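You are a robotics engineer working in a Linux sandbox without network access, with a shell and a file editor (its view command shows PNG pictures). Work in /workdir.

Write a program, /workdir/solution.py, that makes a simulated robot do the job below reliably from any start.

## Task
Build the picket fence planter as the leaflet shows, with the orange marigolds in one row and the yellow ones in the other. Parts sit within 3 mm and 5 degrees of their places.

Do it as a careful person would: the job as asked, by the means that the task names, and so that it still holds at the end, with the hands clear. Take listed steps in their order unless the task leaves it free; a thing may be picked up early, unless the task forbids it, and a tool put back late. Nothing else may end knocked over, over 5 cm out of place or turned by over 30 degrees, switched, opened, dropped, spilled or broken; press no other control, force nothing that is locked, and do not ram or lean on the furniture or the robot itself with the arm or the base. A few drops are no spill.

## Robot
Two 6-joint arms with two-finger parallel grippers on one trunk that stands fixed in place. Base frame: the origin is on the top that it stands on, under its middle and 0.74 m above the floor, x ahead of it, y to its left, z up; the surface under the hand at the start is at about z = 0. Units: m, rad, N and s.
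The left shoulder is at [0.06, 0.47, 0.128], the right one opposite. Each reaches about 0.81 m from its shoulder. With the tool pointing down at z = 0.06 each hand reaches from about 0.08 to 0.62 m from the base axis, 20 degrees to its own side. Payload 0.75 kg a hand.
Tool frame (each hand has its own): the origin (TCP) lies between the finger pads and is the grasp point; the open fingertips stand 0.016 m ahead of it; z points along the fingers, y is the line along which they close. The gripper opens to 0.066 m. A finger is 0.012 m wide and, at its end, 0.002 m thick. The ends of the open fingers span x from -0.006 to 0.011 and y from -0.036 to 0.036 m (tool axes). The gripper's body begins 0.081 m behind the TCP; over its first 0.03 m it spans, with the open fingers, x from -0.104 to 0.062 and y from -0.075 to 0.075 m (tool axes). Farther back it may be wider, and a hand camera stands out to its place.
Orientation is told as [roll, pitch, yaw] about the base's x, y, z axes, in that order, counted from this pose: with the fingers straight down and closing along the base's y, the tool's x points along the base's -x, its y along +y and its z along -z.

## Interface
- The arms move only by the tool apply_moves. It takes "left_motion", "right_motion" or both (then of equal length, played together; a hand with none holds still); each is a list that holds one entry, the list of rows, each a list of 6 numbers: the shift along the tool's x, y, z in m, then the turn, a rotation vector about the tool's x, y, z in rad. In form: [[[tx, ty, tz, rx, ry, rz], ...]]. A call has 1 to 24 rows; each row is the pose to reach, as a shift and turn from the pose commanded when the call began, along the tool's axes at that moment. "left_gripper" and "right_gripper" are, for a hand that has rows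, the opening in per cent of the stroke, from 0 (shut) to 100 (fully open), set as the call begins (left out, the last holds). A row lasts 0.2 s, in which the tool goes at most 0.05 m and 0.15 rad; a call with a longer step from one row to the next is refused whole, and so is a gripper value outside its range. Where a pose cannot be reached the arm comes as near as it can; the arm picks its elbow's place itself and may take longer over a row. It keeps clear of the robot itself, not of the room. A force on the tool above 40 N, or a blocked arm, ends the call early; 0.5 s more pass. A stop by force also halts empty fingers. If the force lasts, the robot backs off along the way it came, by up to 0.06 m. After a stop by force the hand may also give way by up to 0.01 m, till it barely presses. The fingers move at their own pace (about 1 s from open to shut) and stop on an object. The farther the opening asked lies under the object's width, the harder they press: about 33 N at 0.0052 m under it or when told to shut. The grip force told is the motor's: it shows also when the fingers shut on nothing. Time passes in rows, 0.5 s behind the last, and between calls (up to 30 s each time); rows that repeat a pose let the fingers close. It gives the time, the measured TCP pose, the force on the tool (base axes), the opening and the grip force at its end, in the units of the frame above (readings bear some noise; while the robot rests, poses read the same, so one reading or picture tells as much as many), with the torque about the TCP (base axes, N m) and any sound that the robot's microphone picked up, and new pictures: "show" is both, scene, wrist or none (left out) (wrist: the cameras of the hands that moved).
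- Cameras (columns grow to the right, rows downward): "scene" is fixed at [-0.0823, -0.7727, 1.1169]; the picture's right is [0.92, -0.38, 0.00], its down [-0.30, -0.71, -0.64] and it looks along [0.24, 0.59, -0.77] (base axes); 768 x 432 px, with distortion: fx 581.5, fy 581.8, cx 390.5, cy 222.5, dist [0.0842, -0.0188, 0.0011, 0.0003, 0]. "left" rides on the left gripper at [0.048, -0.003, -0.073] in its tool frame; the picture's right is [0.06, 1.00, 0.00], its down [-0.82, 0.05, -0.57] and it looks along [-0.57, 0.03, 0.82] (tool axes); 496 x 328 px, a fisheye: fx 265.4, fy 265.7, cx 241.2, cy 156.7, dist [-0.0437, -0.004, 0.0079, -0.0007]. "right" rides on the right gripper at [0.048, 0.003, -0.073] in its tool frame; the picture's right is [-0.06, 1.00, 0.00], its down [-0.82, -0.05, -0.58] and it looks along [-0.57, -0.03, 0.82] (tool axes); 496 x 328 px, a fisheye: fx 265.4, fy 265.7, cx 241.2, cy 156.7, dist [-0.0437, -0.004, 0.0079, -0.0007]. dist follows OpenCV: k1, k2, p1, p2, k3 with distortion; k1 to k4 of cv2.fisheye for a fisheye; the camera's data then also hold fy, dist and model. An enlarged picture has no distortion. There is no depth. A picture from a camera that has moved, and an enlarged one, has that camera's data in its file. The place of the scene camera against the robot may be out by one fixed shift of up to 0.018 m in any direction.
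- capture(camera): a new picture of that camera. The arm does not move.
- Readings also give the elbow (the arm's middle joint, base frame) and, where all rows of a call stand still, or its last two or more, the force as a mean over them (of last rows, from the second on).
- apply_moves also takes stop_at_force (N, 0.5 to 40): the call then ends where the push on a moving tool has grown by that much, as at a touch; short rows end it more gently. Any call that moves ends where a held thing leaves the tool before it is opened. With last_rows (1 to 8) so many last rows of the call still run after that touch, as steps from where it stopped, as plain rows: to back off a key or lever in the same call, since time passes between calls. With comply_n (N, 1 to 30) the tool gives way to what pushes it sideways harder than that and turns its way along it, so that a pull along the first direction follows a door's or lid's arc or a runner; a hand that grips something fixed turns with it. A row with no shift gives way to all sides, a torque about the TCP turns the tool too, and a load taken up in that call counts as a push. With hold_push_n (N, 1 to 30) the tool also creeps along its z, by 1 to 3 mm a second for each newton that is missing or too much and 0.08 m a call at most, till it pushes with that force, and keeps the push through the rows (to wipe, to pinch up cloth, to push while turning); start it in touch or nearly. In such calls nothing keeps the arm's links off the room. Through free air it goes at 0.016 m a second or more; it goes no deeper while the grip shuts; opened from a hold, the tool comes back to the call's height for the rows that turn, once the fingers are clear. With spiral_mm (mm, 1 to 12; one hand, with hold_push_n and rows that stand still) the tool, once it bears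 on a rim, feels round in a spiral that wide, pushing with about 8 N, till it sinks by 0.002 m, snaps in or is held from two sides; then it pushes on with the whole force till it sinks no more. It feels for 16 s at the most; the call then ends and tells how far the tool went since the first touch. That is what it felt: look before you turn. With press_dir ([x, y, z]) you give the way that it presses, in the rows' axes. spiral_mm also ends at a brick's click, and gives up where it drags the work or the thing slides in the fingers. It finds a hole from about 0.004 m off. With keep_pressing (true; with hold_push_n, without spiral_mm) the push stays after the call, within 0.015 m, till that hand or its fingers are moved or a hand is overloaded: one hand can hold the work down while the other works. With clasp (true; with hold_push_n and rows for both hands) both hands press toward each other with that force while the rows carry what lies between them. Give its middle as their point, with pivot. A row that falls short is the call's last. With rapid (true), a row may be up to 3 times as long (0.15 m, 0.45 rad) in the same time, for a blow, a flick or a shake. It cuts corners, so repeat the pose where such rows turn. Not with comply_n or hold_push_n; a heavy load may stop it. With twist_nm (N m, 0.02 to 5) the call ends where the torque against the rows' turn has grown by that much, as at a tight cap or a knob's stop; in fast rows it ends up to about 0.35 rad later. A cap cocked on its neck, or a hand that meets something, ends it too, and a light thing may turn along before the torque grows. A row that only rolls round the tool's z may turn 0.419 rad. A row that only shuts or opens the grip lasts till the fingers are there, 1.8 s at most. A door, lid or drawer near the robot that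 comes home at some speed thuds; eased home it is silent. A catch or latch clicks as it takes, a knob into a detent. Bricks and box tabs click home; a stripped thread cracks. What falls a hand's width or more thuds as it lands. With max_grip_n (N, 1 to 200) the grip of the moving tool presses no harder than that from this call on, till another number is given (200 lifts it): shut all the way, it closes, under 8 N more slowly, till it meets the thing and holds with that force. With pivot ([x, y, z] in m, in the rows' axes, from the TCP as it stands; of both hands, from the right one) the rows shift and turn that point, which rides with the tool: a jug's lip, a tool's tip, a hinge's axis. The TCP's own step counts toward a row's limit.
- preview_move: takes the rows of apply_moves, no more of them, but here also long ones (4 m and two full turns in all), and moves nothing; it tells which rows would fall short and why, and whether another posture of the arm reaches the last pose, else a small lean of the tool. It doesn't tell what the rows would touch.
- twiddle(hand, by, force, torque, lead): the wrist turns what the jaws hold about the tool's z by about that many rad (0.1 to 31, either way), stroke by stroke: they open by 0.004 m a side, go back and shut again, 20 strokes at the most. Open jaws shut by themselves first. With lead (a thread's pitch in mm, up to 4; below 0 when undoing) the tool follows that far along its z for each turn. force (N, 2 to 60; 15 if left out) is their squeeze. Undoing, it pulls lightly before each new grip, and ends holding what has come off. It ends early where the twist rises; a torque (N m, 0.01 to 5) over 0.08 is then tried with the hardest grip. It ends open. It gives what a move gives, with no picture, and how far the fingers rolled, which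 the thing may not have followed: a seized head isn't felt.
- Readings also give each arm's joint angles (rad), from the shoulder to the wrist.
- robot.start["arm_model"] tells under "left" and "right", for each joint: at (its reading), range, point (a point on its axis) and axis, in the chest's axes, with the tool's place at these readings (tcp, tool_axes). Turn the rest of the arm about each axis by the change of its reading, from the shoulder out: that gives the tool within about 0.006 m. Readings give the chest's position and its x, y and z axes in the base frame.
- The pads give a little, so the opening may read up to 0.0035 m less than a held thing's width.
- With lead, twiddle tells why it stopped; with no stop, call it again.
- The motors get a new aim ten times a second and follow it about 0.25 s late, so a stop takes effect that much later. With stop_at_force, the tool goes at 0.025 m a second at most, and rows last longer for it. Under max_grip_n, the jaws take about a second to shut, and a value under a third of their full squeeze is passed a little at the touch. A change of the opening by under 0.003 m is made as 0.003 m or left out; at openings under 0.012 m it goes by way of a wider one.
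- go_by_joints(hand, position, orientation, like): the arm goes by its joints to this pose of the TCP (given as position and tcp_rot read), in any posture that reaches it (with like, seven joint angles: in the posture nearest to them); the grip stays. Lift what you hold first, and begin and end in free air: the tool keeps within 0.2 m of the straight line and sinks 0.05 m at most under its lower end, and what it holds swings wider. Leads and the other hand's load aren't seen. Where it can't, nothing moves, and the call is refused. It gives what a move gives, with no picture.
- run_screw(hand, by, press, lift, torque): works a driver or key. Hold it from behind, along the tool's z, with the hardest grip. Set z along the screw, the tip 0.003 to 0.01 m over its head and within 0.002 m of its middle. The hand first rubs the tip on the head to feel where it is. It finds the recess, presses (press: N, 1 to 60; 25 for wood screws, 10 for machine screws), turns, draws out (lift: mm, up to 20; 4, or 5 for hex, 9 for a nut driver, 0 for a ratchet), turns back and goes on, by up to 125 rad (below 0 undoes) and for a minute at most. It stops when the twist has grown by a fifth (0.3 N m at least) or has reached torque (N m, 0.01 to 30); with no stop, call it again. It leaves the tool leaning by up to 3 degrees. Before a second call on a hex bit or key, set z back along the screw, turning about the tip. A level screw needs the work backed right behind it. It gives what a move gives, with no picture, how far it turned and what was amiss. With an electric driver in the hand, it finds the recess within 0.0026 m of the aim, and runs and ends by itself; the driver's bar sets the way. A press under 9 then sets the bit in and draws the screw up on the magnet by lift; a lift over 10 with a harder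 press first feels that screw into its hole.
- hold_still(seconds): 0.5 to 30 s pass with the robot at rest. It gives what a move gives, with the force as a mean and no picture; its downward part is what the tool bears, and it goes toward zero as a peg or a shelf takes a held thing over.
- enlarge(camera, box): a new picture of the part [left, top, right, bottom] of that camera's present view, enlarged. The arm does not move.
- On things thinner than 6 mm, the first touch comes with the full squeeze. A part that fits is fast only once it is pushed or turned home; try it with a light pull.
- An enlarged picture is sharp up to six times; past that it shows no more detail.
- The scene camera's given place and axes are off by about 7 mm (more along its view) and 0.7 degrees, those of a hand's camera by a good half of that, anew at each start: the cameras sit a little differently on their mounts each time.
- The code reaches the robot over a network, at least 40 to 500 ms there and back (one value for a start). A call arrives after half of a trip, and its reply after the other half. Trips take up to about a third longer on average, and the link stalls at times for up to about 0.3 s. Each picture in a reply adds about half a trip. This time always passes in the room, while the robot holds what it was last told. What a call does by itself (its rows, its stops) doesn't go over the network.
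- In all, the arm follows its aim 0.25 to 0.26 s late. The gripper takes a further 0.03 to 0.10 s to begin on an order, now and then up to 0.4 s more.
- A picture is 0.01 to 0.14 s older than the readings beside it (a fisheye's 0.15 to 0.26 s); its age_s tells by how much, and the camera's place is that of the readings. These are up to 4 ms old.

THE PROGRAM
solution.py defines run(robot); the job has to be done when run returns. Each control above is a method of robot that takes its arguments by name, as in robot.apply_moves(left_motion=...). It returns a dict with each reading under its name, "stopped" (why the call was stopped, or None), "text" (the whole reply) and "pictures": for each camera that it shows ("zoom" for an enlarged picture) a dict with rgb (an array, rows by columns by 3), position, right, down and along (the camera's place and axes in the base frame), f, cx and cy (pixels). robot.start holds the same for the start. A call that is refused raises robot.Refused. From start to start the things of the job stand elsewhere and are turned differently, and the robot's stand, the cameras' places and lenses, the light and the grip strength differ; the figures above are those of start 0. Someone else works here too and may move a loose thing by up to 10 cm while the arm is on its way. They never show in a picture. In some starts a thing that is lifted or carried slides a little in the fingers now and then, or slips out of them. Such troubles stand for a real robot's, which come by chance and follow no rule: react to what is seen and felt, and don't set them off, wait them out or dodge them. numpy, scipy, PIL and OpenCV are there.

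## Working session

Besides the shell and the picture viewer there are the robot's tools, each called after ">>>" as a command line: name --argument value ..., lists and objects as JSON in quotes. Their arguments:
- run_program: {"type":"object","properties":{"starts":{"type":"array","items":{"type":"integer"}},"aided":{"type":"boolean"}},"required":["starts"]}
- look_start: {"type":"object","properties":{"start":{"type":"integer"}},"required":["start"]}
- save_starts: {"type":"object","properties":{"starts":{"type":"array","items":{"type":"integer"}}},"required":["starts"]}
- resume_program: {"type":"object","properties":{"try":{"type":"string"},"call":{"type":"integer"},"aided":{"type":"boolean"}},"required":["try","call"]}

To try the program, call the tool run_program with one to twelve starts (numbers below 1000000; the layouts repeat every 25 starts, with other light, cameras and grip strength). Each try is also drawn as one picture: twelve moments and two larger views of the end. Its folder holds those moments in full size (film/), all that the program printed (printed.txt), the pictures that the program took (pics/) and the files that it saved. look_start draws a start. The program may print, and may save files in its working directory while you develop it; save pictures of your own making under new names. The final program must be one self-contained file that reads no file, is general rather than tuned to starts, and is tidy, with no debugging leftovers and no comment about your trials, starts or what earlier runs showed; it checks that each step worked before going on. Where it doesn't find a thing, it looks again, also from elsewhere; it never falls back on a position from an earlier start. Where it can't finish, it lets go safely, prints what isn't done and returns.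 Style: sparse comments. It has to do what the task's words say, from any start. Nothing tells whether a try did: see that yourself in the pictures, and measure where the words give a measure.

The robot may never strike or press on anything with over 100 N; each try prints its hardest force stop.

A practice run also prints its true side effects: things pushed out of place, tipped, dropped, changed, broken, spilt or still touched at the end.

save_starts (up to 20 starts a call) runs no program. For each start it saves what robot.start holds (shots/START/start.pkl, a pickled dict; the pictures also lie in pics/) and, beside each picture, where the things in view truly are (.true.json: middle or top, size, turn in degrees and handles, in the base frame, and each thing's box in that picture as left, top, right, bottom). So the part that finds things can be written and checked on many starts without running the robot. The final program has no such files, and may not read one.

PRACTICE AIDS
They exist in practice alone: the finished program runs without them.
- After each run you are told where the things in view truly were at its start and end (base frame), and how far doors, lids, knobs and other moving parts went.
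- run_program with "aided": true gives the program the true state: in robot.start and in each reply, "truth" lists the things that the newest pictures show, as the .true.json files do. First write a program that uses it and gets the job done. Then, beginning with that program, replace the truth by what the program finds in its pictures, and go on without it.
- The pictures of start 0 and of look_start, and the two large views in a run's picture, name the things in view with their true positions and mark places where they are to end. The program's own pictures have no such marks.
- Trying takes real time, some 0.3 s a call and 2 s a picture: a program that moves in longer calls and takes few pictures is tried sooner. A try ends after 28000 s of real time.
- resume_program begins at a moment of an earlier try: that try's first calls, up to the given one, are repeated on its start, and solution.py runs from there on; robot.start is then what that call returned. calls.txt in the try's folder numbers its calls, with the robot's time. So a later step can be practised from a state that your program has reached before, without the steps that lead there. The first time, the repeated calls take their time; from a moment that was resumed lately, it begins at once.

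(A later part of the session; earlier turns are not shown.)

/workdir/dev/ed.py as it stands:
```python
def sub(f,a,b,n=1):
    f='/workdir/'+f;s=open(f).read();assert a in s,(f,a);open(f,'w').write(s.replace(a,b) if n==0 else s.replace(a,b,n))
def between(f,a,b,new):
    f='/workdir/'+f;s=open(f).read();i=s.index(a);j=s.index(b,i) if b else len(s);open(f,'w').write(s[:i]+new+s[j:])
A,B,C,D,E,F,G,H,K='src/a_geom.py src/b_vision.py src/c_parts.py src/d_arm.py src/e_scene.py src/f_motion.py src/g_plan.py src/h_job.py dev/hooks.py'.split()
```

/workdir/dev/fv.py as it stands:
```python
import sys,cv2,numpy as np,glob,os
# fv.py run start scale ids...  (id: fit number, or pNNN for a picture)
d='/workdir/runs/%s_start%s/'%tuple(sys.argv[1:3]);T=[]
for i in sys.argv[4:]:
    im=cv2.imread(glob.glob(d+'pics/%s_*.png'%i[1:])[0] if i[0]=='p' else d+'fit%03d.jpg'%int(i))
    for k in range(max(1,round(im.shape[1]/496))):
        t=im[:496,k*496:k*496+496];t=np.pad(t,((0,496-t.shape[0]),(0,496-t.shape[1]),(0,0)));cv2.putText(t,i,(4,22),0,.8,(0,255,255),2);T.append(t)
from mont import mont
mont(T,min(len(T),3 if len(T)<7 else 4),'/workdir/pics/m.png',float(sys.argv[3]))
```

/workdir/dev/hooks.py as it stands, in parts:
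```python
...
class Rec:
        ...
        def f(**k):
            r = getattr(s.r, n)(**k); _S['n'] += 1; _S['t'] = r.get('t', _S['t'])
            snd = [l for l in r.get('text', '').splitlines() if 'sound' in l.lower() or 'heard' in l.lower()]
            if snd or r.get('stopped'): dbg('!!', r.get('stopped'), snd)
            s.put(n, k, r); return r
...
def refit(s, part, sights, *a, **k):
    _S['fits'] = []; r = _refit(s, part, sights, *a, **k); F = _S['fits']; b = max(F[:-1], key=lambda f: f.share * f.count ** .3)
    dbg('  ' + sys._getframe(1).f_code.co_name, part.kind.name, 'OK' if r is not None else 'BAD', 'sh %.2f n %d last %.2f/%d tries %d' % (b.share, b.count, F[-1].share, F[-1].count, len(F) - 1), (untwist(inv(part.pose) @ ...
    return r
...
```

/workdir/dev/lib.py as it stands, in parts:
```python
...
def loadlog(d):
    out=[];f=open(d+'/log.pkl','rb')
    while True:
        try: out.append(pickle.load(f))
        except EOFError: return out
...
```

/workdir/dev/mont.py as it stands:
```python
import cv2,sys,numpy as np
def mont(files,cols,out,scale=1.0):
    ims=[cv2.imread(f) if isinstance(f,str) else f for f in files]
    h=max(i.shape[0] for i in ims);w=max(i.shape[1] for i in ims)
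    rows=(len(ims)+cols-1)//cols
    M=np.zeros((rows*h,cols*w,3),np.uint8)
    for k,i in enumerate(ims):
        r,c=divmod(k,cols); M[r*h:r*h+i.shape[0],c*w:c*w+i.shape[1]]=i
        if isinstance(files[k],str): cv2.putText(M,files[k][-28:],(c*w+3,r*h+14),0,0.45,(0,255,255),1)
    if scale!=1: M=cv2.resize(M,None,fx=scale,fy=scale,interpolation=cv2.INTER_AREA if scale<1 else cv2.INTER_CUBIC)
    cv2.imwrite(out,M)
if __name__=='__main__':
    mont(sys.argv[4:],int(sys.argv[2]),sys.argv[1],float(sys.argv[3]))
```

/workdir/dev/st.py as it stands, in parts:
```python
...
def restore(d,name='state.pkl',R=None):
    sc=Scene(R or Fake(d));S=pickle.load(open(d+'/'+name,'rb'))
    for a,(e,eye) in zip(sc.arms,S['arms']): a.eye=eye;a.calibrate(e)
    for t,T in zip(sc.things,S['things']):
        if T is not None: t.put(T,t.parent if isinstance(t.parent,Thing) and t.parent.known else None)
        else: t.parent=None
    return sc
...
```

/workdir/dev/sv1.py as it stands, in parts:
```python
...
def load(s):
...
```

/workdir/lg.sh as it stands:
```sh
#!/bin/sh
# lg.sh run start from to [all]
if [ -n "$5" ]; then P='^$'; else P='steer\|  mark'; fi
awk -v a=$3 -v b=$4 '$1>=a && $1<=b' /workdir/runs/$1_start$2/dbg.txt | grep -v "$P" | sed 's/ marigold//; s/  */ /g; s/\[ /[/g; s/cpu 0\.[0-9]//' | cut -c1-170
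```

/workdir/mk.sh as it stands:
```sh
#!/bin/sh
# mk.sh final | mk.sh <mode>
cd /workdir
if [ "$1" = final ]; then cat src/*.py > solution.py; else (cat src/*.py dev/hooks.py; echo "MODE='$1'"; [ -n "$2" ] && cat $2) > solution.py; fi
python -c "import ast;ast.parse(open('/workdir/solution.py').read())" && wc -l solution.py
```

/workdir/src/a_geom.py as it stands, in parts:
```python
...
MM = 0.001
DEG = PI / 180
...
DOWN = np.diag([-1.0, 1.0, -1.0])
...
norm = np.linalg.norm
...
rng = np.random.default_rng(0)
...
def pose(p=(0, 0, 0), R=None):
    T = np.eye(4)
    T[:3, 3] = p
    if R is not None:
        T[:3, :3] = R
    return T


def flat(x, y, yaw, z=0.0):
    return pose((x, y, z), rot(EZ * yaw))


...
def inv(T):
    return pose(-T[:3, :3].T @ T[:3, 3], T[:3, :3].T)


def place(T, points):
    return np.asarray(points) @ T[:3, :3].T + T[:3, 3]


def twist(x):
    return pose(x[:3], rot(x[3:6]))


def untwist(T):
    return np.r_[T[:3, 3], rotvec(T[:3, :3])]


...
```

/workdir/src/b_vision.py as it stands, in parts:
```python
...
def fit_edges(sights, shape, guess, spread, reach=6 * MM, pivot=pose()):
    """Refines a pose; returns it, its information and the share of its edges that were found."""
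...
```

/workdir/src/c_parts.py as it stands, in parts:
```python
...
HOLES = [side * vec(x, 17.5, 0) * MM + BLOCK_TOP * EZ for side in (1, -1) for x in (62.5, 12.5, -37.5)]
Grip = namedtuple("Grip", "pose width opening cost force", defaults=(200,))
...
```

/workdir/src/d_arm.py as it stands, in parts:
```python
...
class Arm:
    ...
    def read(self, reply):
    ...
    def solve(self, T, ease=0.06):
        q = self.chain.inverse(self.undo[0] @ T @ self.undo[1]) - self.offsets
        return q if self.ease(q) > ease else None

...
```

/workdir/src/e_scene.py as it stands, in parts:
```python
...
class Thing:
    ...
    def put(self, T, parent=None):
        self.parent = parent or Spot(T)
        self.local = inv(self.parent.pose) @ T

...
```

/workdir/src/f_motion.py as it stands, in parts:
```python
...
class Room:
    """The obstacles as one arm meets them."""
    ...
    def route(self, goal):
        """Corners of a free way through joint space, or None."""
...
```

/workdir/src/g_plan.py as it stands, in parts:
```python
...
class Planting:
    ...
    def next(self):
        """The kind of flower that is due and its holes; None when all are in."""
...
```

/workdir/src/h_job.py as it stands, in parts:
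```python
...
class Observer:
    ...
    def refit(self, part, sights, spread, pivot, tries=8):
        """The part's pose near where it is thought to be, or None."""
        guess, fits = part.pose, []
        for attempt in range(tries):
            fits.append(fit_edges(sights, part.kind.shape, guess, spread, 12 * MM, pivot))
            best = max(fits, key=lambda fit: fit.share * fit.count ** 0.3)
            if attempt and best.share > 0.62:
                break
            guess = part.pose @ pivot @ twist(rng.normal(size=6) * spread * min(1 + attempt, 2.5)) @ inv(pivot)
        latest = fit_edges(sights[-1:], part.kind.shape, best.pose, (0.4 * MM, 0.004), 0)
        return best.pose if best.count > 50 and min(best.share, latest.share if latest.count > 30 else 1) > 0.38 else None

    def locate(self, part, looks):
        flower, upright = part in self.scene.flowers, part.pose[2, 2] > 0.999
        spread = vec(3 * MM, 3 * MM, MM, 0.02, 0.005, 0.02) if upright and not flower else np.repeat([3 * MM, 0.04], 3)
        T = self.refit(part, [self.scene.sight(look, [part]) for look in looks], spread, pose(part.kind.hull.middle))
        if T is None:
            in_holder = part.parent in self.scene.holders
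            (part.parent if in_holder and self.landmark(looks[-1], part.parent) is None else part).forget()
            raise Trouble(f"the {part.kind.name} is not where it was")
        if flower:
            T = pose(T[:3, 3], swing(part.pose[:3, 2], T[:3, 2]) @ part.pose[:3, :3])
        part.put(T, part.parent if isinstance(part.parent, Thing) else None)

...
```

```bash
cd /workdir && cp old/src2/*.py src/ && sed -i "1a import os;os.chdir('/workdir')" dev/e1.py && cd dev && python e1.py && cat > t1.py <<'E'
from st import *
np.set_printoptions(precision=2,suppress=True,linewidth=200)
for s,h,t in ((5,0,1058.5),(4,1,1098)):
    d='/workdir/runs/015_start%d'%s
    sc=restore(d,'end.pkl');L=[l[2] for l in loadlog(d)[1:] if 'left_position' in l[2]]
    r=min(L,key=lambda r:abs(r['t']-t))
    for a in sc.arms:a.read(r)
    a=sc.arms[h]
    for k in range(5):
        t0=time.time();R=Room(sc,a).route(a.solve(pose((0.3, a.side * 0.47, 0.28), DOWN)),1000);print(s,R and len(R),'%.1f'%(time.time()-t0),end='; ')
E
python t1.py; cd ..; ./lg.sh 015 5 835 860 all | cut -c1-110
```

```text
5 1053.3 post -5.1 hand -5.1 fore 30.0 | alone hand -5.1 fore 30.0 | other 30.0  ms 15.0 [ 0.29 -0.1   0.09] [ 0.94 -0.04 -0.34] [ 0.1  -0.08  0.16] [ 0.35 -0.13  0.26]
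    [('base', 105, 24), ('long panel', 110, 1), ('short panel', 130, 30), ('orange marigold', 160, 25), ('yellow marigold', 126, -5)] pole 0.03697619600487361 0.04424531004192291
5 1058.5 post -5.3 hand 12.4 fore -5.3 | alone hand 12.4 fore -5.3 | other 30.0  ms 1.6 [ 0.24 -0.09  0.11] [ 0.94 -0.04 -0.34] [ 0.05 -0.08  0.18] [ 0.35 -0.13  0.26]
    [('long panel', 137, 14), ('yellow marigold', 166, 21)] pole -0.0005426343311291243 0.017434807766563764
5 1061.4 post -26.7 hand 10.4 fore -26.7 | alone hand 10.4 fore -26.7 | other 30.0  ms 2.7 [ 0.21 -0.09  0.12] [ 0.94 -0.04 -0.34] [ 0.02 -0.08  0.18] [ 0.35 -0.13  0.26]
    [] pole -0.024334410020621335 0.015429204131930514
5 1063.4 post -27.2 hand 10.5 fore -27.2 | alone hand 10.5 fore -27.2 | other 30.0  ms 1.1 [ 0.21 -0.09  0.12] [ 0.94 -0.03 -0.34] [ 0.02 -0.08  0.19] [ 0.35 -0.13  0.26]
    [] pole -0.02660087752403447 0.015541309069504076
4 1093.0 post -9.3 hand -9.3 fore 28.3 | alone hand -9.3 fore 28.3 | other 30.0  ms 13.4 [ 0.36 -0.15  0.1 ] [0.99 0.09 0.11] [ 0.16 -0.16  0.08] [ 0.23 -0.    0.19]
    [('long panel', 135, 2), ('yellow marigold', 140, -10), ('yellow marigold', 150, 19), ('yellow marigold', 146, 14)] pole 0.10926307287693152 0.10516723913829237
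4 1098.2 post 16.5 hand 16.5 fore 21.7 | alone hand 16.5 fore 21.7 | other 30.0  ms 1.4 [ 0.31 -0.15  0.09] [0.99 0.09 0.11] [ 0.11 -0.17  0.07] [ 0.23 -0.    0.19]
    [('long panel', 191, 17), ('yellow marigold', 188, 30)] pole 0.09150351846629139 0.10629615729822
 836 c513 mark base sh 0.68 n 703 [1.8 -0.1 1.1 0.6 -5.8 -2.2] 
 839 c515 mark base sh 0.62 n 550 [-2.2 1.2 -0.7 18.5 1. 1.2] 
 839 c515 measure_load orange OK sh 0.69 n 218 last 0.72/123 tries 2 [-0.9 -1.8 -0.7 -1.3 9.1 -2.9] fit038.jpg
 840 c516 steer glide z 88.6 [0.2 -1.1 0.9] [-2. 1. 3. -2. -3. 12.] [9. 5.] [17. 9. 9. 6.]
 841 c517 steer glide z 80.2 [0.1 -1.3 0.2] [-1. 2. 2. -3. -4. 15.] [9. 5.] [17. 9. 9. 6.]
 842 c518 steer glide z 71.8 [-0.4 -1.1 -0.4] [-1. 3. 4. -6. -4. 19.] [8. 4.] [17. 9. 9. 6.]
 843 c519 steer glide z 63.4 [-0.4 -1.6 -0.7] [-1. 5. 1. -8. -2. 17.] [11. 3.] [17. 9. 9. 5.]
 844 c520 steer glide z 55.1 [0.2 0.7 -0.5] [-0. 2. 2. -9. -1. 17.] [12. -9.] [17. 10. 9. 5.]
 844 c521 mark base sh 0.64 n 532 [-0.3 0.8 -0.7 14.9 1.7 1.4] 
 844 c521 measure_load orange OK sh 0.61 n 287 last 0.65/110 tries 8 [2.9 3.7 1.4 51.9 -38.5 -38.3] fit039.jpg
 845 c522 steer settle z 51.1 [0.6 1.1 -1.8] [-2. -3. -1. -2. -5. 9.] [-16. 8.] [17. 10. 9. 6.]
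 846 c523 steer settle z 51.1 [0.2 -0.6 -1.6] [-2. -2. -4. 2. -5. 8.] [-20. -6.] [17. 10. 9. 6.]
 846 c524 steer settle z 51.1 [-0.1 0.2 -1.3] [-2. -1. -3. -0. -3. 9.] [-19. -7.] [18. 10. 9. 6.]
 847 c525 steer insert z 47.1 [0.2 0.4 2.6] [-1. 2. -5. -1. -1. 10.] [12. 8.] [18. 10. 9. 6.]
 848 c526 steer insert z 43.1 [0.9 0.7 6.5] [-1. -3. -7. 1. -2. 15.] [32. 7.] [18. 10. 9. 6.]
 849 c527 steer insert z 39.1 [1.7 1.2 10.4] [-1. -12. -7. 5. -6. 18.] [46. 9.] [18. 10. 9. 6.]
 850 c528 steer glide z 61.2 [-0.1 3.3 3.4] [-0. -6. -3. 3. -5. 13.] [-25. -9.] [18. 10. 9. 6.]
 851 c529 steer glide z 72.8 [-0.7 1.8 0.8] [-1. -2. -5. 2. -3. 8.] [-22. 5.] [18. 10. 9. 6.]
 852 c530 steer glide z 84.4 [-0.6 1.7 -0.7] [-1. -2. -4. 3. -0. 6.] [-20. -9.] [18. 10. 9. 6.]
 853 c531 steer glide z 96.1 [-0.5 0.3 -1.3] [-2. -2. -3. 3. -0. 4.] [-22. -9.] [18. 10. 9. 6.]
 853 c531 TROUBLE the orange does not go in
 854 c532 jaws -> right gap 2.4 
 854 c532 insert right cost 0.00 stop 8 at [12. 18. 0.]Traceback (most recent call last):
  File "/workdir/dev/e1.py", line 130, in <module>
    sub('/workdir/dev/st.py','''    return sc
    ~~~^^^^^^^^^^^^^^^^^^^^^^^^^^^^^^^^^^^^^^
    ''','''    for a,(q,gap,load,grip) in zip(sc.arms,S.get('q',[])):
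    ^^^^^^^^^^^^^^^^^^^^^^^^^^^^^^^^^^^^^^^^^^^^^^^^^^^^^^^^^^^^^^^^^
    ...<2 lines>...
        return sc
        ^^^^^^^^^
    ''')
    ^^^^
  File "/workdir/dev/ed.py", line 2, in sub
    f='/workdir/'+f;s=open(f).read();assert a in s,(f,a);open(f,'w').write(s.replace(a,b) if n==0 else s.replace(a,b,n))
                      ~~~~^^^
FileNotFoundError: [Errno 2] No such file or directory: '/workdir//workdir/dev/st.py'
```

```bash
cd /workdir/dev && python - <<'E'
from ed import *
sub('dev/st.py','''    return sc
''','''    for a,(q,gap,load,grip) in zip(sc.arms,S.get('q',[])):
        a.q,a.gap=q,gap
        if load is not None: a.load=sc.things[load];a.grip=Grip(*grip);a.load.put(a.load.pose,a)
    return sc
''')
E
cat > t1.py <<'E'
from st import *
for s,h,t in ((5,0,1058.5),(4,1,1098)):
    d='/workdir/runs/015_start%d'%s
    sc=restore(d,'end.pkl');L=[l[2] for l in loadlog(d)[1:] if 'left_position' in l[2]]
    r=min(L,key=lambda r:abs(r['t']-t))
    for a in sc.arms:a.read(r)
    a=sc.arms[h]
    for k in range(5):
        t0=time.time();R=Room(sc,a).route(a.solve(pose((0.3, a.side * 0.47, 0.28), DOWN)),1000);print(s,R and len(R),'%.1f'%(time.time()-t0),end='; ')
E
python t1.py; python fv.py 015 5 1 39; cd ..; for s in 0 4 5; do grep "mark base" runs/015_start$s/dbg.txt | awk 'NR%6==0' | sed 's/  */ /g' | cut -c1-90; done
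```

```text
5 5 2.7; 5 3 0.4; 5 4 1.1; 5 3 0.8; 5 3 0.7; 4 4 0.7; 4 3 0.3; 4 3 0.2; 4 3 0.4; 4 3 0.3;  146 c78 mark base sh 0.72 n 1129 [-0.1 -0.2 0.1 -3.6 -1.8 0.2] 
 306 c165 mark base sh 0.65 n 758 [ -0.1 -1. -0.2 -12.8 -3.3 -0.7] 
 415 c233 mark base sh 0.64 n 745 [ 0.2 0.3 0. -1. 1.1 1.1] 
 508 c299 mark base sh 0.62 n 652 [ 0.2 0. 0.2 -0.5 1.6 -0. ] 
 640 c388 mark base sh 0.61 n 541 [-0.7 0.1 0.3 -1.8 -1.1 -1.2] 
 760 c445 mark base sh 0.67 n 507 [-0.2 -0.1 0.1 0.9 0.8 0.8] 
 903 c532 mark base sh 0.64 n 552 [ 0.3 -0.3 -0.1 0.9 2.4 0.2] 
 995 c590 mark base sh 0.64 n 503 [ 2.3 0. 0.6 1.7 2.8 -0.7] 
1094 c652 mark base sh 0.64 n 525 [-0.2 0.1 0.2 0.5 0. -0.5] 
 144 c79 mark base sh 0.75 n 1141 [ 0.8 -1. -0.8 -2.2 -1.5 -0.8] 
 281 c166 mark base sh 0.65 n 579 [-0.6 0.1 -0.3 -7.9 0.9 1.2] 
 368 c223 mark base sh 0.71 n 614 [ 0.5 0.8 1. -3.7 -2.9 -1.7] 
 442 c278 mark base sh 0.71 n 616 [ 0.1 0.7 0.3 -1. -1.9 3.5] 
 543 c360 mark base sh 0.70 n 406 [-1. 1.4 0.1 -0.1 1.1 -5.7] 
 660 c419 mark base sh 0.68 n 502 [ 1.4 -0.1 1.5 -2.6 -3.8 -2.8] 
 832 c521 mark base sh 0.72 n 467 [ 0.3 -0. 0.5 0.3 -1.7 -1. ] 
 920 c577 mark base sh 0.73 n 447 [ 0.3 -0.6 0.6 -0.2 -1.9 -1.1] 
1002 c637 mark base sh 0.63 n 556 [ 0.9 0.9 0.5 5. -1. -3.5] 
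 156 c78 mark base sh 0.63 n 1043 [ 0.4 -0.7 0.4 -4.4 -1.1 -1.6] 
 304 c160 mark base sh 0.69 n 659 [ 0.5 1. -0.3 2.3 -1.5 -1. ] 
 392 c222 mark base sh 0.75 n 686 [0.2 0.6 0.2 2.6 3.3 1.6] 
 472 c281 mark base sh 0.68 n 529 [-0.6 0.5 -0.5 6.2 0.5 -0.9] 
 582 c362 mark base sh 0.69 n 551 [-0.3 0.4 0.3 -1. -0.2 -3.6] 
 702 c420 mark base sh 0.73 n 564 [ 0. 0.2 0.5 -0.8 -2.3 -0.2] 
 836 c513 mark base sh 0.68 n 703 [ 1.8 -0.1 1.1 0.6 -5.8 -2.2] 
 897 c564 mark base sh 0.79 n 574 [ 0.2 0.1 0.4 -0.7 -0.2 1.4] 
 985 c623 mark base sh 0.65 n 431 [-0.7 -0.8 -0.3 -3.8 -1.5 -0.9] 
```

View /workdir/pics/m.png

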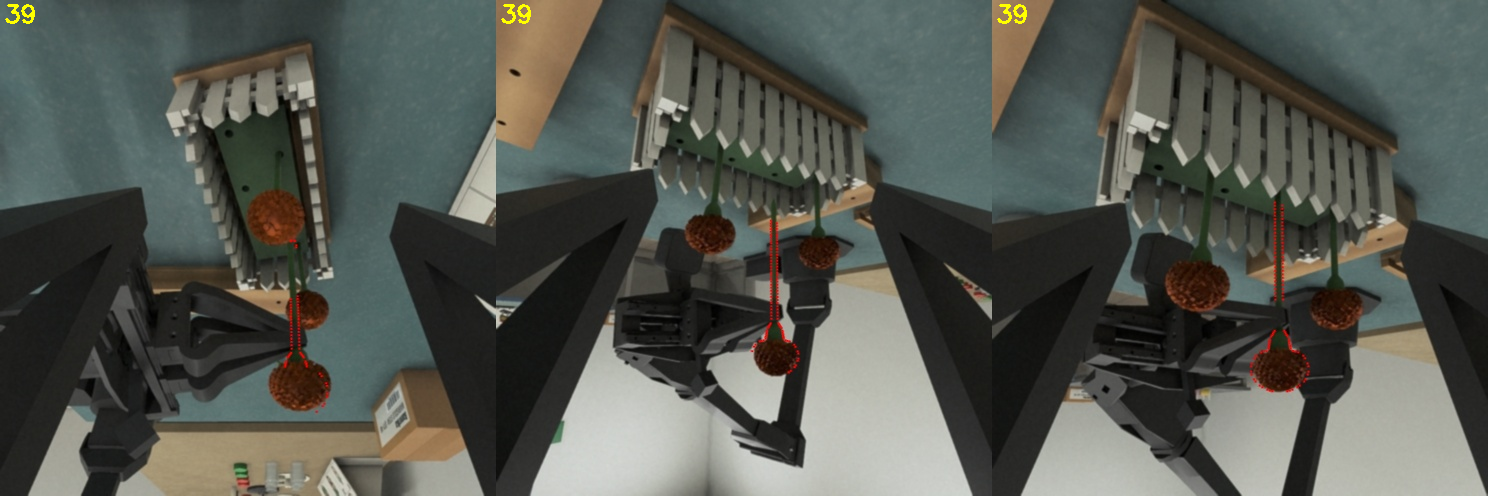

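```bash
cd /workdir/dev && python - <<'E'
from ed import *
between(H,'''        guess, fits = part.pose, []''','''    def locate(''','''        guess, fits, back = part.pose, [], inv(part.pose @ pivot)
        for attempt in range(tries):
            fits.append(fit_edges(sights, part.kind.shape, guess, spread, 12 * MM, pivot))
            best = max(fits, key=lambda f: (f.share - 0.012 * norm(untwist(back @ f.pose @ pivot) / spread)) * f.count ** 0.3)
            if attempt and best.share > 0.62:
                break
            guess = part.pose @ pivot @ twist(rng.normal(size=6) * spread * min(1 + attempt, 2.5)) @ inv(pivot)
        latest = fit_edges(sights[-1:], part.kind.shape, best.pose, (0.4 * MM, 0.004), 0)
        return best.pose if best.count > 50 and min(best.share, latest.share if latest.count > 30 else 1) > 0.38 else None

''')
sub(K,"b = max(F[:-1], key=lambda f: f.share * f.count ** .3)","b = next(f for f in F if f.pose is _S['g'])")
E
cd .. && ./mk.sh full
```

```text
1900 solution.py
```

>>> run_program --starts '[26,28,31,32,33,34,35,36]'

```text
start 26: the program ran to its end; ended at 1645 s after 820 calls; force stops 0; side effects: none; picture: runs/016_start26/film.png
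truly, at the start (base frame, m): planter base middle [0.454, -0.055, 0.035], turned 44.0 degrees; stem block middle [0.233, -0.079, 0.018], turned -15.0 degrees; long fence panel middle [0.47, 0.277, 0.043], turned -66.0 degrees; long fence panel middle [0.521, 0.299, 0.043], turned -66.0 degrees; short fence panel middle [0.354, -0.359, 0.043], turned -98.0 degrees; short fence panel middle [0.409, -0.366, 0.043], turned -98.0 degrees; plastic marigold middle [0.12, 0.051, 0.011], turned 158.0 degrees; plastic marigold middle [0.251, 0.038, 0.01], turned 67.0 degrees; plastic marigold middle [0.471, 0.111, 0.033], turned -98.0 degrees; plastic marigold middle [0.507, -0.231, 0.01], turned -163.0 degrees; plastic marigold middle [0.516, -0.285, 0.011], turned 23.0 degrees; plastic marigold middle [0.159, -0.212, 0.011], turned 57.0 degrees; flower stand middle [0.345, -0.215, 0.02], turned 0.0 degrees; flower stand middle [0.345, 0.115, 0.02], turned 0.0 degrees; short panel holder middle [0.381, -0.363, 0.01], turned -98.0 degrees; long panel holder middle [0.495, 0.288, 0.01], turned -66.0 degrees
truly, at the end (base frame, m): planter base middle [0.457, -0.054, 0.035], turned 43.0 degrees; stem block middle [0.458, -0.054, 0.03], turned 42.0 degrees; long fence panel middle [0.486, -0.085, 0.047], turned -137.0 degrees; long fence panel middle [0.429, -0.023, 0.047], turned -137.0 degrees; short fence panel middle [0.393, -0.113, 0.047], turned -48.0 degrees; short fence panel middle [0.521, 0.005, 0.047], turned 133.0 degrees; plastic marigold middle [0.458, -0.032, 0.067], turned 59.0 degrees; plastic marigold middle [0.423, -0.105, 0.082], turned 42.0 degrees; plastic marigold middle [0.421, -0.066, 0.067], turned 46.0 degrees; plastic marigold middle [0.498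, -0.038, 0.082], turned -174.0 degrees; plastic marigold middle [0.495, 0.001, 0.067], turned 72.0 degrees; plastic marigold middle [0.461, -0.072, 0.082], turned -163.0 degrees; short panel holder middle [0.384, -0.363, 0.01], turned -98.0 degrees; flower stand middle [0.345, -0.215, 0.02], turned 0.0 degrees; long panel holder middle [0.498, 0.289, 0.01], turned -67.0 degrees; flower stand middle [0.345, 0.115, 0.02], turned 0.0 degrees

start 28: the program ran to its end; ended at 1584 s after 955 calls; force stops 0; side effects: none; picture: runs/016_start28/film.png
truly, at the start (base frame, m): planter base middle [0.4, -0.05, 0.035], turned -90.0 degrees; stem block middle [0.293, -0.055, 0.018], turned -83.0 degrees; long fence panel middle [0.283, 0.291, 0.043], turned -105.0 degrees; long fence panel middle [0.337, 0.277, 0.043], turned -105.0 degrees; short fence panel middle [0.347, -0.367, 0.043], turned -89.0 degrees; short fence panel middle [0.403, -0.366, 0.043], turned -89.0 degrees; plastic marigold middle [0.19, -0.085, 0.012], turned -53.0 degrees; plastic marigold middle [0.6, 0.204, 0.011], turned -45.0 degrees; plastic marigold middle [0.476, -0.101, 0.018], turned 86.0 degrees; plastic marigold middle [0.237, -0.327, 0.011], turned 170.0 degrees; plastic marigold middle [0.459, -0.345, 0.02], turned 113.0 degrees; plastic marigold middle [0.408, -0.108, 0.023], turned -175.0 degrees; flower stand middle [0.345, 0.115, 0.02], turned 0.0 degrees; flower stand middle [0.371, -0.2, 0.02], turned -5.0 degrees; long panel holder middle [0.31, 0.284, 0.01], turned -105.0 degrees; short panel holder middle [0.375, -0.367, 0.01], turned -89.0 degrees
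truly, at the end (base frame, m): planter base middle [0.402, -0.053, 0.035], turned -90.0 degrees; stem block middle [0.402, -0.054, 0.03], turned -90.0 degrees; long fence panel middle [0.36, -0.054, 0.047], turned 90.0 degrees; long fence panel middle [0.443, -0.053, 0.047], turned -90.0 degrees; short fence panel middle [0.401, 0.034, 0.047], turned 0.0 degrees; short fence panel middle [0.403, -0.14, 0.047], turned 0.0 degrees; plastic marigold middle [0.386, -0.094, 0.067], turned 70.0 degrees; plastic marigold middle [0.423, -0.119, 0.082], turned 54.0 degrees; plastic marigold middle [0.387, -0.043, 0.067], turned 126.0 degrees; plastic marigold middle [0.422, -0.064, 0.082], turned 72.0 degrees; plastic marigold middle [0.386, 0.008, 0.067], turned 144.0 degrees; plastic marigold middle [0.422, -0.019, 0.082], turned -90.0 degrees; short panel holder middle [0.379, -0.367, 0.01], turned -89.0 degrees; long panel holder middle [0.312, 0.284, 0.01], turned -104.0 degrees; flower stand middle [0.371, -0.201, 0.02], turned -5.0 degrees; flower stand middle [0.345, 0.115, 0.02], turned 0.0 degrees
Trying again: the stem block is not where it was
Trying again: the yellow marigold does not sit in its place
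Trying again: the yellow marigold does not sit in its place
Trying again: the yellow marigold is not where it was
Trying again: there is no way to take the yellow marigold
Trying again: there is no way to take a yellow marigold
Trying again: there is no way to take a yellow marigold
Trying again: there is no way to take a yellow marigold
Trying again: there is no way to take a yellow marigold
Not done: too many setbacks

start 31: the program ran to its end; ended at 1221 s after 685 calls; force stops 0; side effects: none; picture: runs/016_start31/film.png
truly, at the start (base frame, m): planter base middle [0.438, -0.058, 0.035], turned 7.0 degrees; stem block middle [0.285, -0.036, 0.018], turned 88.0 degrees; long fence panel middle [0.418, 0.267, 0.043], turned -70.0 degrees; long fence panel middle [0.47, 0.286, 0.043], turned -70.0 degrees; short fence panel middle [0.369, -0.318, 0.043], turned -116.0 degrees; short fence panel middle [0.42, -0.342, 0.043], turned -116.0 degrees; plastic marigold middle [0.24, 0.223, 0.012], turned 141.0 degrees; plastic marigold middle [0.135, -0.021, 0.01], turned 16.0 degrees; plastic marigold middle [0.513, 0.061, 0.011], turned 175.0 degrees; plastic marigold middle [0.526, -0.173, 0.011], turned 7.0 degrees; plastic marigold middle [0.125, -0.222, 0.011], turned -129.0 degrees; plastic marigold middle [0.551, -0.332, 0.01], turned 102.0 degrees; flower stand middle [0.345, -0.215, 0.02], turned 0.0 degrees; flower stand middle [0.345, 0.115, 0.02], turned 0.0 degrees; long panel holder middle [0.444, 0.277, 0.01], turned -70.0 degrees; short panel holder middle [0.395, -0.33, 0.01], turned -116.0 degrees
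truly, at the end (base frame, m): planter base middle [0.439, -0.057, 0.035], turned 7.0 degrees; stem block middle [0.44, -0.056, 0.03], turned 7.0 degrees; long fence panel middle [0.445, -0.099, 0.047], turned -173.0 degrees; long fence panel middle [0.434, -0.016, 0.047], turned 7.0 degrees; short fence panel middle [0.369, -0.318, 0.043], turned -116.0 degrees; short fence panel middle [0.42, -0.342, 0.043], turned -116.0 degrees; plastic marigold middle [0.24, 0.223, 0.012], turned 141.0 degrees; plastic marigold middle [0.135, -0.021, 0.01], turned 16.0 degrees; plastic marigold middle [0.401, 0.482, 0.011], turned 100.0 degrees; plastic marigold middle [0.526, -0.173, 0.011], turned 7.0 degrees; plastic marigold middle [0.125, -0.222, 0.011], turned -129.0 degrees; plastic marigold middle [0.551, -0.332, 0.01], turned 102.0 degrees; short panel holder middle [0.395, -0.33, 0.01], turned -116.0 degrees; long panel holder middle [0.445, 0.277, 0.01], turned -70.0 degrees; flower stand middle [0.345, -0.215, 0.02], turned 0.0 degrees; flower stand middle [0.345, 0.115, 0.02], turned 0.0 degrees
Trying again: no short panel is found
Trying again: no short panel is found
Trying again: no short panel is found
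Trying again: no short panel is found
Trying again: no short panel is found
Trying again: no short panel is found
Trying again: no short panel is found
Trying again: no short panel is found
Trying again: no short panel is found
Not done: too many setbacks

start 32: the program ran to its end; ended at 1359 s after 780 calls; force stops 0; side effects: none; picture: runs/016_start32/film.png
truly, at the start (base frame, m): planter base middle [0.461, -0.051, 0.035], turned -122.0 degrees; stem block middle [0.296, -0.096, 0.018], turned -96.0 degrees; long fence panel middle [0.247, 0.28, 0.043], turned -123.0 degrees; long fence panel middle [0.294, 0.25, 0.043], turned -123.0 degrees; short fence panel middle [0.459, -0.357, 0.043], turned -84.0 degrees; short fence panel middle [0.515, -0.351, 0.043], turned -84.0 degrees; plastic marigold middle [0.17, -0.089, 0.012], turned 122.0 degrees; plastic marigold middle [0.287, 0.029, 0.01], turned -93.0 degrees; plastic marigold middle [0.215, 0.078, 0.011], turned -130.0 degrees; plastic marigold middle [0.52, -0.215, 0.01], turned -79.0 degrees; plastic marigold middle [0.178, -0.357, 0.011], turned 52.0 degrees; plastic marigold middle [0.116, -0.202, 0.011], turned 64.0 degrees; flower stand middle [0.307, 0.122, 0.02], turned -4.0 degrees; flower stand middle [0.35, -0.22, 0.02], turned 3.0 degrees; long panel holder middle [0.271, 0.265, 0.01], turned -123.0 degrees; short panel holder middle [0.487, -0.354, 0.01], turned -84.0 degrees
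truly, at the end (base frame, m): planter base middle [0.465, -0.051, 0.035], turned -123.0 degrees; stem block middle [0.465, -0.051, 0.03], turned 58.0 degrees; long fence panel middle [0.43, -0.028, 0.047], turned 57.0 degrees; long fence panel middle [0.5, -0.073, 0.047], turned -123.0 degrees; short fence panel middle [0.512, 0.022, 0.047], turned -33.0 degrees; short fence panel middle [0.418, -0.123, 0.047], turned 147.0 degrees; plastic marigold middle [0.482, 0.01, 0.067], turned 7.0 degrees; plastic marigold middle [0.447, -0.117, 0.082], turned 39.0 degrees; plastic marigold middle [0.431, -0.076, 0.067], turned 137.0 degrees; plastic marigold middle [0.503, -0.028, 0.082], turned -123.0 degrees; plastic marigold middle [0.455, -0.028, 0.067], turned 96.0 degrees; plastic marigold middle [0.476, -0.07, 0.082], turned 57.0 degrees; short panel holder middle [0.488, -0.354, 0.01], turned -84.0 degrees; long panel holder middle [0.27, 0.266, 0.01], turned -123.0 degrees; flower stand middle [0.35, -0.22, 0.02], turned 3.0 degrees; flower stand middle [0.307, 0.122, 0.02], turned -4.0 degrees
Trying again: the stem block is not where it was

start 33: the program ran to its end; ended at 1163 s after 712 calls; force stops 0; side effects: none; picture: runs/016_start33/film.png
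truly, at the start (base frame, m): planter base middle [0.426, -0.001, 0.035], turned 155.0 degrees; stem block middle [0.225, -0.013, 0.018], turned 133.0 degrees; long fence panel middle [0.301, 0.335, 0.043], turned -92.0 degrees; long fence panel middle [0.357, 0.332, 0.043], turned -92.0 degrees; short fence panel middle [0.356, -0.292, 0.043], turned -104.0 degrees; short fence panel middle [0.41, -0.306, 0.043], turned -104.0 degrees; plastic marigold middle [0.142, 0.21, 0.011], turned 122.0 degrees; plastic marigold middle [0.497, 0.385, 0.01], turned 21.0 degrees; plastic marigold middle [0.466, 0.161, 0.011], turned 103.0 degrees; plastic marigold middle [0.21, -0.356, 0.01], turned 13.0 degrees; plastic marigold middle [0.43, -0.152, 0.011], turned 12.0 degrees; plastic marigold middle [0.221, -0.223, 0.01], turned 70.0 degrees; flower stand middle [0.295, 0.165, 0.02], turned 0.0 degrees; flower stand middle [0.295, -0.165, 0.02], turned 0.0 degrees; long panel holder middle [0.329, 0.333, 0.01], turned -92.0 degrees; short panel holder middle [0.383, -0.299, 0.01], turned -104.0 degrees
truly, at the end (base frame, m): planter base middle [0.43, -0.003, 0.035], turned 155.0 degrees; stem block middle [0.431, -0.003, 0.03], turned 155.0 degrees; long fence panel middle [0.448, 0.035, 0.047], turned -25.0 degrees; long fence panel middle [0.411, -0.041, 0.047], turned -25.0 degrees; short fence panel middle [0.351, 0.034, 0.047], turned 65.0 degrees; short fence panel middle [0.508, -0.04, 0.047], turned -115.0 degrees; plastic marigold middle [0.414, -0.013, 0.067], turned 54.0 degrees; plastic marigold middle [0.453, 0.009, 0.082], turned 11.0 degrees; plastic marigold middle [0.368, 0.007, 0.067], turned 78.0 degrees; plastic marigold middle [0.408, 0.03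, 0.082], turned 80.0 degrees; plastic marigold middle [0.458, -0.037, 0.067], turned 137.0 degrees; plastic marigold middle [0.498, -0.013, 0.082], turned 137.0 degrees; long panel holder middle [0.332, 0.333, 0.01], turned -93.0 degrees; short panel holder middle [0.384, -0.3, 0.01], turned -105.0 degrees; flower stand middle [0.295, 0.165, 0.02], turned 0.0 degrees; flower stand middle [0.295, -0.165, 0.02], turned 0.0 degrees

start 34: the program ran to its end; ended at 1464 s after 846 calls; force stops 0; side effects: none; picture: runs/016_start34/film.png
truly, at the start (base frame, m): planter base middle [0.347, 0.012, 0.035], turned -89.0 degrees; stem block middle [0.223, -0.003, 0.018], turned -71.0 degrees; long fence panel middle [0.411, 0.358, 0.043], turned -114.0 degrees; long fence panel middle [0.462, 0.335, 0.043], turned -114.0 degrees; short fence panel middle [0.444, -0.298, 0.043], turned -89.0 degrees; short fence panel middle [0.5, -0.297, 0.043], turned -89.0 degrees; plastic marigold middle [0.269, 0.169, 0.091], turned 44.0 degrees; plastic marigold middle [0.472, -0.018, 0.011], turned -152.0 degrees; plastic marigold middle [0.225, 0.302, 0.011], turned 80.0 degrees; plastic marigold middle [0.287, -0.364, 0.011], turned 127.0 degrees; plastic marigold middle [0.305, -0.258, 0.011], turned -104.0 degrees; plastic marigold middle [0.476, -0.136, 0.011], turned -165.0 degrees; flower stand middle [0.285, 0.171, 0.02], turned 7.0 degrees; flower stand middle [0.295, -0.165, 0.02], turned 0.0 degrees; long panel holder middle [0.436, 0.346, 0.01], turned -114.0 degrees; short panel holder middle [0.472, -0.298, 0.01], turned -89.0 degrees
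truly, at the end (base frame, m): planter base middle [0.348, 0.01, 0.035], turned -89.0 degrees; stem block middle [0.348, 0.009, 0.03], turned -89.0 degrees; long fence panel middle [0.307, 0.008, 0.047], turned 91.0 degrees; long fence panel middle [0.39, 0.01, 0.047], turned -89.0 degrees; short fence panel middle [0.346, 0.096, 0.047], turned -179.0 degrees; short fence panel middle [0.35, -0.078, 0.047], turned -179.0 degrees; plastic marigold middle [0.332, -0.028, 0.067], turned -134.0 degrees; plastic marigold middle [0.362, 0.044, 0.082], turned -17.0 degrees; plastic marigold middle [0.332, 0.02, 0.067], turned 57.0 degrees; plastic marigold middle [0.368, -0.006, 0.082], turned 59.0 degrees; plastic marigold middle [0.331, 0.073, 0.067], turned 94.0 degrees; plastic marigold middle [0.367, -0.051, 0.082], turned 145.0 degrees; long panel holder middle [0.437, 0.346, 0.01], turned -114.0 degrees; short panel holder middle [0.471, -0.298, 0.01], turned -89.0 degrees; flower stand middle [0.295, -0.165, 0.02], turned 0.0 degrees; flower stand middle [0.285, 0.171, 0.02], turned 7.0 degrees
Trying again: the orange marigold does not sit in its place
Trying again: the orange marigold is not where it was
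Trying again: the yellow marigold does not go in

start 35: the program ran to its end; ended at 1531 s after 888 calls; force stops 0; side effects: none; picture: runs/016_start35/film.png
truly, at the start (base frame, m): planter base middle [0.435, -0.122, 0.035], turned 155.0 degrees; stem block middle [0.258, -0.097, 0.018], turned 81.0 degrees; long fence panel middle [0.322, 0.21, 0.043], turned -90.0 degrees; long fence panel middle [0.378, 0.21, 0.043], turned -90.0 degrees; short fence panel middle [0.3, -0.42, 0.043], turned -77.0 degrees; short fence panel middle [0.355, -0.407, 0.043], turned -77.0 degrees; plastic marigold middle [0.133, -0.222, 0.011], turned -79.0 degrees; plastic marigold middle [0.21, 0.214, 0.01], turned 179.0 degrees; plastic marigold middle [0.609, 0.235, 0.011], turned -68.0 degrees; plastic marigold middle [0.105, -0.124, 0.011], turned -114.0 degrees; plastic marigold middle [0.198, -0.353, 0.011], turned -97.0 degrees; plastic marigold middle [0.471, -0.332, 0.011], turned 178.0 degrees; flower stand middle [0.295, 0.065, 0.02], turned 0.0 degrees; long panel holder middle [0.35, 0.21, 0.01], turned -90.0 degrees; flower stand middle [0.295, -0.265, 0.02], turned 0.0 degrees; short panel holder middle [0.327, -0.414, 0.01], turned -77.0 degrees
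truly, at the end (base frame, m): planter base middle [0.438, -0.116, 0.035], turned 155.0 degrees; stem block middle [0.439, -0.116, 0.03], turned -26.0 degrees; long fence panel middle [0.421, -0.154, 0.047], turned 155.0 degrees; long fence panel middle [0.456, -0.078, 0.047], turned -25.0 degrees; short fence panel middle [0.517, -0.154, 0.047], turned -115.0 degrees; short fence panel middle [0.36, -0.079, 0.047], turned 65.0 degrees; plastic marigold middle [0.132, -0.132, 0.011], turned 166.0 degrees; plastic marigold middle [0.421, -0.13, 0.082], turned -28.0 degrees; plastic marigold middle [0.504, -0.13, 0.067], turned 31.0 degrees; plastic marigold middle [0.467, -0.152, 0.082], turned -172.0 degrees; plastic marigold middle [0.198, -0.353, 0.011], turned -97.0 degrees; plastic marigold middle [0.372, -0.106, 0.082], turned 65.0 degrees; short panel holder middle [0.328, -0.413, 0.01], turned -77.0 degrees; flower stand middle [0.295, -0.265, 0.02], turned 0.0 degrees; long panel holder middle [0.348, 0.21, 0.01], turned -90.0 degrees
Trying again: the fingers missed the yellow marigold
Trying again: the fingers missed the yellow marigold
Trying again: the fingers missed the yellow marigold
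Trying again: the fingers missed the yellow marigold
Trying again: the fingers missed the yellow marigold
Trying again: the fingers missed the yellow marigold
Trying again: the fingers missed the yellow marigold
Trying again: the fingers missed the yellow marigold
Trying again: the fingers missed the yellow marigold
Not done: too many setbacks

start 36: the program ran to its end; ended at 1268 s after 748 calls; force stops 0; side effects: none; picture: runs/016_start36/film.png
truly, at the start (base frame, m): planter base middle [0.35, 0.0, 0.035], turned -90.0 degrees; stem block middle [0.199, -0.029, 0.018], turned -135.0 degrees; long fence panel middle [0.284, 0.293, 0.043], turned -74.0 degrees; long fence panel middle [0.338, 0.309, 0.043], turned -74.0 degrees; short fence panel middle [0.321, -0.327, 0.043], turned -78.0 degrees; short fence panel middle [0.376, -0.316, 0.043], turned -78.0 degrees; plastic marigold middle [0.14, 0.278, 0.011], turned -19.0 degrees; plastic marigold middle [0.208, 0.126, 0.01], turned 65.0 degrees; plastic marigold middle [0.474, 0.13, 0.011], turned -115.0 degrees; plastic marigold middle [0.238, -0.314, 0.01], turned -167.0 degrees; plastic marigold middle [0.114, -0.203, 0.011], turned 11.0 degrees; plastic marigold middle [0.482, -0.115, 0.011], turned -32.0 degrees; flower stand middle [0.295, -0.165, 0.02], turned 0.0 degrees; long panel holder middle [0.311, 0.301, 0.01], turned -74.0 degrees; flower stand middle [0.295, 0.165, 0.02], turned 0.0 degrees; short panel holder middle [0.349, -0.321, 0.01], turned -78.0 degrees
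truly, at the end (base frame, m): planter base middle [0.35, 0.0, 0.035], turned -90.0 degrees; stem block middle [0.349, 0.0, 0.03], turned 90.0 degrees; long fence panel middle [0.392, 0.001, 0.047], turned 90.0 degrees; long fence panel middle [0.309, 0.0, 0.047], turned -90.0 degrees; short fence panel middle [0.351, 0.087, 0.047], turned -180.0 degrees; short fence panel middle [0.35, -0.086, 0.047], turned 0.0 degrees; plastic marigold middle [0.33, 0.06, 0.067], turned 1.0 degrees; plastic marigold middle [0.364, 0.034, 0.082], turned 0.0 degrees; plastic marigold middle [0.33, -0.04, 0.067], turned 108.0 degrees; plastic marigold middle [0.369, -0.01, 0.082], turned 108.0 degrees; plastic marigold middle [0.334, 0.013, 0.067], turned 110.0 degrees; plastic marigold middle [0.369, -0.06, 0.082], turned 40.0 degrees; short panel holder middle [0.348, -0.322, 0.01], turned -79.0 degrees; long panel holder middle [0.313, 0.301, 0.01], turned -74.0 degrees; flower stand middle [0.295, 0.165, 0.02], turned 0.0 degrees; flower stand middle [0.295, -0.165, 0.02], turned 0.0 degrees
Trying again: the orange marigold does not go in
```

```bash
cd /workdir; ls runs/016_start28 | grep -v "^fit" | tr '\n' ' '; ls runs/016_start28/film | tr '\n' ' '; cat > dev/t1.py <<'E'
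from lib import *
D={26:((.458,-.054,42.6),[(.458,-.032,0),(.423,-.105,1),(.421,-.066,0),(.498,-.038,1),(.495,.001,0),(.461,-.072,1)]),
28:((.402,-.054,-90),[(.386,-.094,0),(.423,-.119,1),(.387,-.043,0),(.422,-.064,1),(.386,.008,0),(.422,-.019,1)]),
32:((.465,-.051,57.6),[(.482,.01,0),(.447,-.117,1),(.431,-.076,0),(.503,-.028,1),(.455,-.028,0),(.476,-.07,1)]),
33:((.431,-.003,155),[(.414,-.013,0),(.453,.009,1),(.368,.007,0),(.408,.03,1),(.458,-.037,0),(.498,-.013,1)]),
34:((.348,.009,-89),[(.332,-.028,0),(.362,.044,1),(.332,.02,0),(.368,-.006,1),(.331,.073,0),(.367,-.051,1)]),
36:((.349,0,90),[(.33,.06,0),(.364,.034,1),(.33,-.04,0),(.369,-.01,1),(.334,.013,0),(.369,-.06,1)])}
for s,(b,F) in D.items():
    T=inv(flat(b[0],b[1],b[2]*DEG));o=[]
    for x,y,c in F:
        p=place(T,(x,y,0));d=min((p-h for h in HOLES),key=lambda d:norm(d[:2]))[:2]*1e3
        o.append('%s(%.1f,%.1f)=%.1f'%('YO'[c],*d,norm(d)))
    print(s,*sorted(o))
E
python dev/t1.py;  ./lg.sh 016 28 1230 1480 | cut -c1-150
```

```text
calls.txt dbg.txt end.pkl film film.png log.pkl pics printed.txt solution.py state.pkl tr166.pkl tr765.pkl tr826.pkl tr897.pkl tr954.pkl 00_0s.png 01_49s.png 02_91s.png 03_161s.png 04_241s.png 05_376s.png 06_525s.png 07_795s.png 08_935s.png 09_1153s.png 10_1348s.png 11_1584s.png 26 O(2.2,3.6)=4.3 O(2.5,2.2)=3.4 O(2.8,2.2)=3.5 Y(2.0,-2.1)=2.8 Y(2.1,-1.3)=2.5 Y(2.4,-1.3)=2.7
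28 O(-2.5,2.5)=3.5 O(2.5,2.5)=3.5 O(2.5,3.5)=4.3 Y(0.5,1.5)=1.6 Y(1.5,2.5)=2.9 Y(2.5,1.5)=2.9
32 O(-2.9,-2.7)=3.9 O(2.3,-2.3)=3.2 O(2.4,-2.0)=3.1 Y(-1.8,-2.2)=2.9 Y(-1.9,0.8)=2.1 Y(1.6,3.3)=3.6
33 O(-2.4,-1.8)=3.0 O(-2.4,-2.7)=3.6 O(-2.7,-2.7)=3.8 Y(-1.2,0.1)=1.2 Y(-1.3,-1.3)=1.8 Y(-1.3,1.9)=2.3
34 O(-2.2,0.4)=2.2 O(2.7,-2.9)=4.0 O(2.8,2.2)=3.6 Y(-0.8,0.9)=1.2 Y(-1.8,1.6)=2.4 Y(1.2,1.7)=2.1
36 O(-3.5,2.5)=4.3 O(2.5,-2.5)=3.5 O(2.5,-2.5)=3.5 Y(-2.5,1.5)=2.9 Y(-2.5,1.5)=2.9 Y(0.5,-2.5)=2.5
1250 c763 check yellow OK sh 0.39 n 83 last 0.46/33 tries 8 [1.2 1.1 -12.5 50.7 -93.3 -8.7] fit056.jpg
1255 c765 check yellow OK sh 0.77 n 137 last 0.39/29 tries 6 [0.2 -3.6 13.2 -126.9 -107.4 -12.6] fit058.jpg
1255 c765 TROUBLE the yellow does not sit in its place ['deliver', 'insert', 'check']
1255 c765 pick -> right yellow cost 0.89 tip[6. 0. 63.] z[0.99 0. -0.12] x[-0.1 0. -1. ] w5 at [43. -222. 2.] cpu 1.8
1266 c768 jaws -> right gap 65.8 
1274 c772 locate yellow OK sh 0.95 n 208 last 0.98/96 tries 2 [-2.5 0.6 -5.2 39.3 27.7 -11.8] fit059.jpg
1274 c772 pick -> right yellow cost 0.85 tip[6. 0. 63.] z[0.99 0. -0.12] x[-0.1 0. -1. ] w5 at [42. -227. 4.] cpu 1.3
1280 c774 locate yellow OK sh 0.87 n 304 last 0.92/96 tries 2 [0.1 -0.2 0. 1.7 0.8 0. ] fit060.jpg
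1282 c775 jaws -> right gap 18.4 
1289 c782 jaws -> right gap 2.4 
1295 c787 insert right cost 0.70 stop 21 at [12. 18. 0.]
1313 c795 measure_load yellow OK sh 0.61 n 164 last 0.74/93 tries 20 [-0.9 -0.7 1.6 -0.8 37.1 3.8] fit061.jpg
1319 c801 measure_load yellow OK sh 0.52 n 206 last 0.68/61 tries 8 [0.9 -0.2 0.2 -5.2 -6.6 0.4] fit062.jpg
1331 c814 jaws -> right gap 12.6 
1348 c824 check yellow BAD sh 0.70 n 33 last 0.66/22 tries 8 [-1.7 1.3 -16. 36.1 -48.2 8.6] fit063.jpg
1350 c826 check yellow BAD sh 0.56 n 46 last 0.24/13 tries 8 [-3.9 -0.9 -17.2 19. -13.7 23.6] fit064.jpg
1350 c826 TROUBLE the yellow does not sit in its place ['deliver', 'insert', 'check']
1350 c826 search ['yellow']
1356 c828 jaws -> right gap 66.0 
1376 c837 find_flowers -> [0.43] 
1376 c837 pick -> left yellow cost 1.42 tip[5. 0. 93.] z[0.87 0. -0.5 ] x[-0.5 0. -0.9] w29 at [388. 2. 12.] cpu 1.0
1392 c842 locate yellow OK sh 0.84 n 61 last 0.00/0 tries 2 [0.6 0.3 -0.9 -0.1 -35.8 -0.1] fit065.jpg
1392 c842 pick -> left yellow cost 2.01 tip[5. 0. 93.] z[0.87 0. -0.5 ] x[0.5 0. 0.9] w29 at [389. 3. 12.] 
1402 c845 locate yellow OK sh 0.82 n 100 last 0.84/36 tries 2 [0.5 2.3 0.2 27.8 -6.2 0. ] fit066.jpg
1403 c846 jaws -> left gap 50.0 
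1412 c853 jaws -> left gap 27.2 
1418 c859 insert left cost 0.00 stop 8 at [62. 18. 0.]
1431 c866 measure_load yellow OK sh 0.76 n 199 last 0.93/101 tries 2 [-0.1 -2. 0.5 -15.7 -10.7 3.6] fit067.jpg
1436 c871 measure_load yellow OK sh 0.67 n 247 last 0.88/83 tries 2 [-0.6 1.3 -0.1 14.6 4.2 -3.7] fit068.jpg
1447 c882 jaws -> left gap 42.2 
1460 c891 check yellow OK sh 0.76 n 102 last 0.61/46 tries 2 [-0.1 -0.3 -0.1 -48.1 -1.2 -0. ] fit069.jpg
1460 c891 check -> SEATED yellow 
1460 c891 pick -> right yellow cost 2.21 tip[3. 0. 91.] z[0.57 0. -0.82] x[-0.8 0. -0.6] w29 at [429. -62. 35.] 
1470 c895 locate yellow OK sh 0.40 n 68 last 0.51/32 tries 8 [2.9 23.7 -3.4 -0.2 8.5 -86.8] fit070.jpg
1470 c895 pick -> right yellow cost 2.02 tip[5. 0. 93.] z[0.87 0. -0.5 ] x[0.5 0. 0.9] w29 at [424. -86. 31.] 
1476 c897 locate yellow BAD sh 0.37 n 78 last 0.00/0 tries 8 [-4.6 2.3 -7.5 19.8 -63.4 66.3] fit071.jpg
1476 c897 TROUBLE the yellow is not where it was ['run', 'build', 'advance', 'pick_up', 'locate']
1476 c897 search ['yellow']
```

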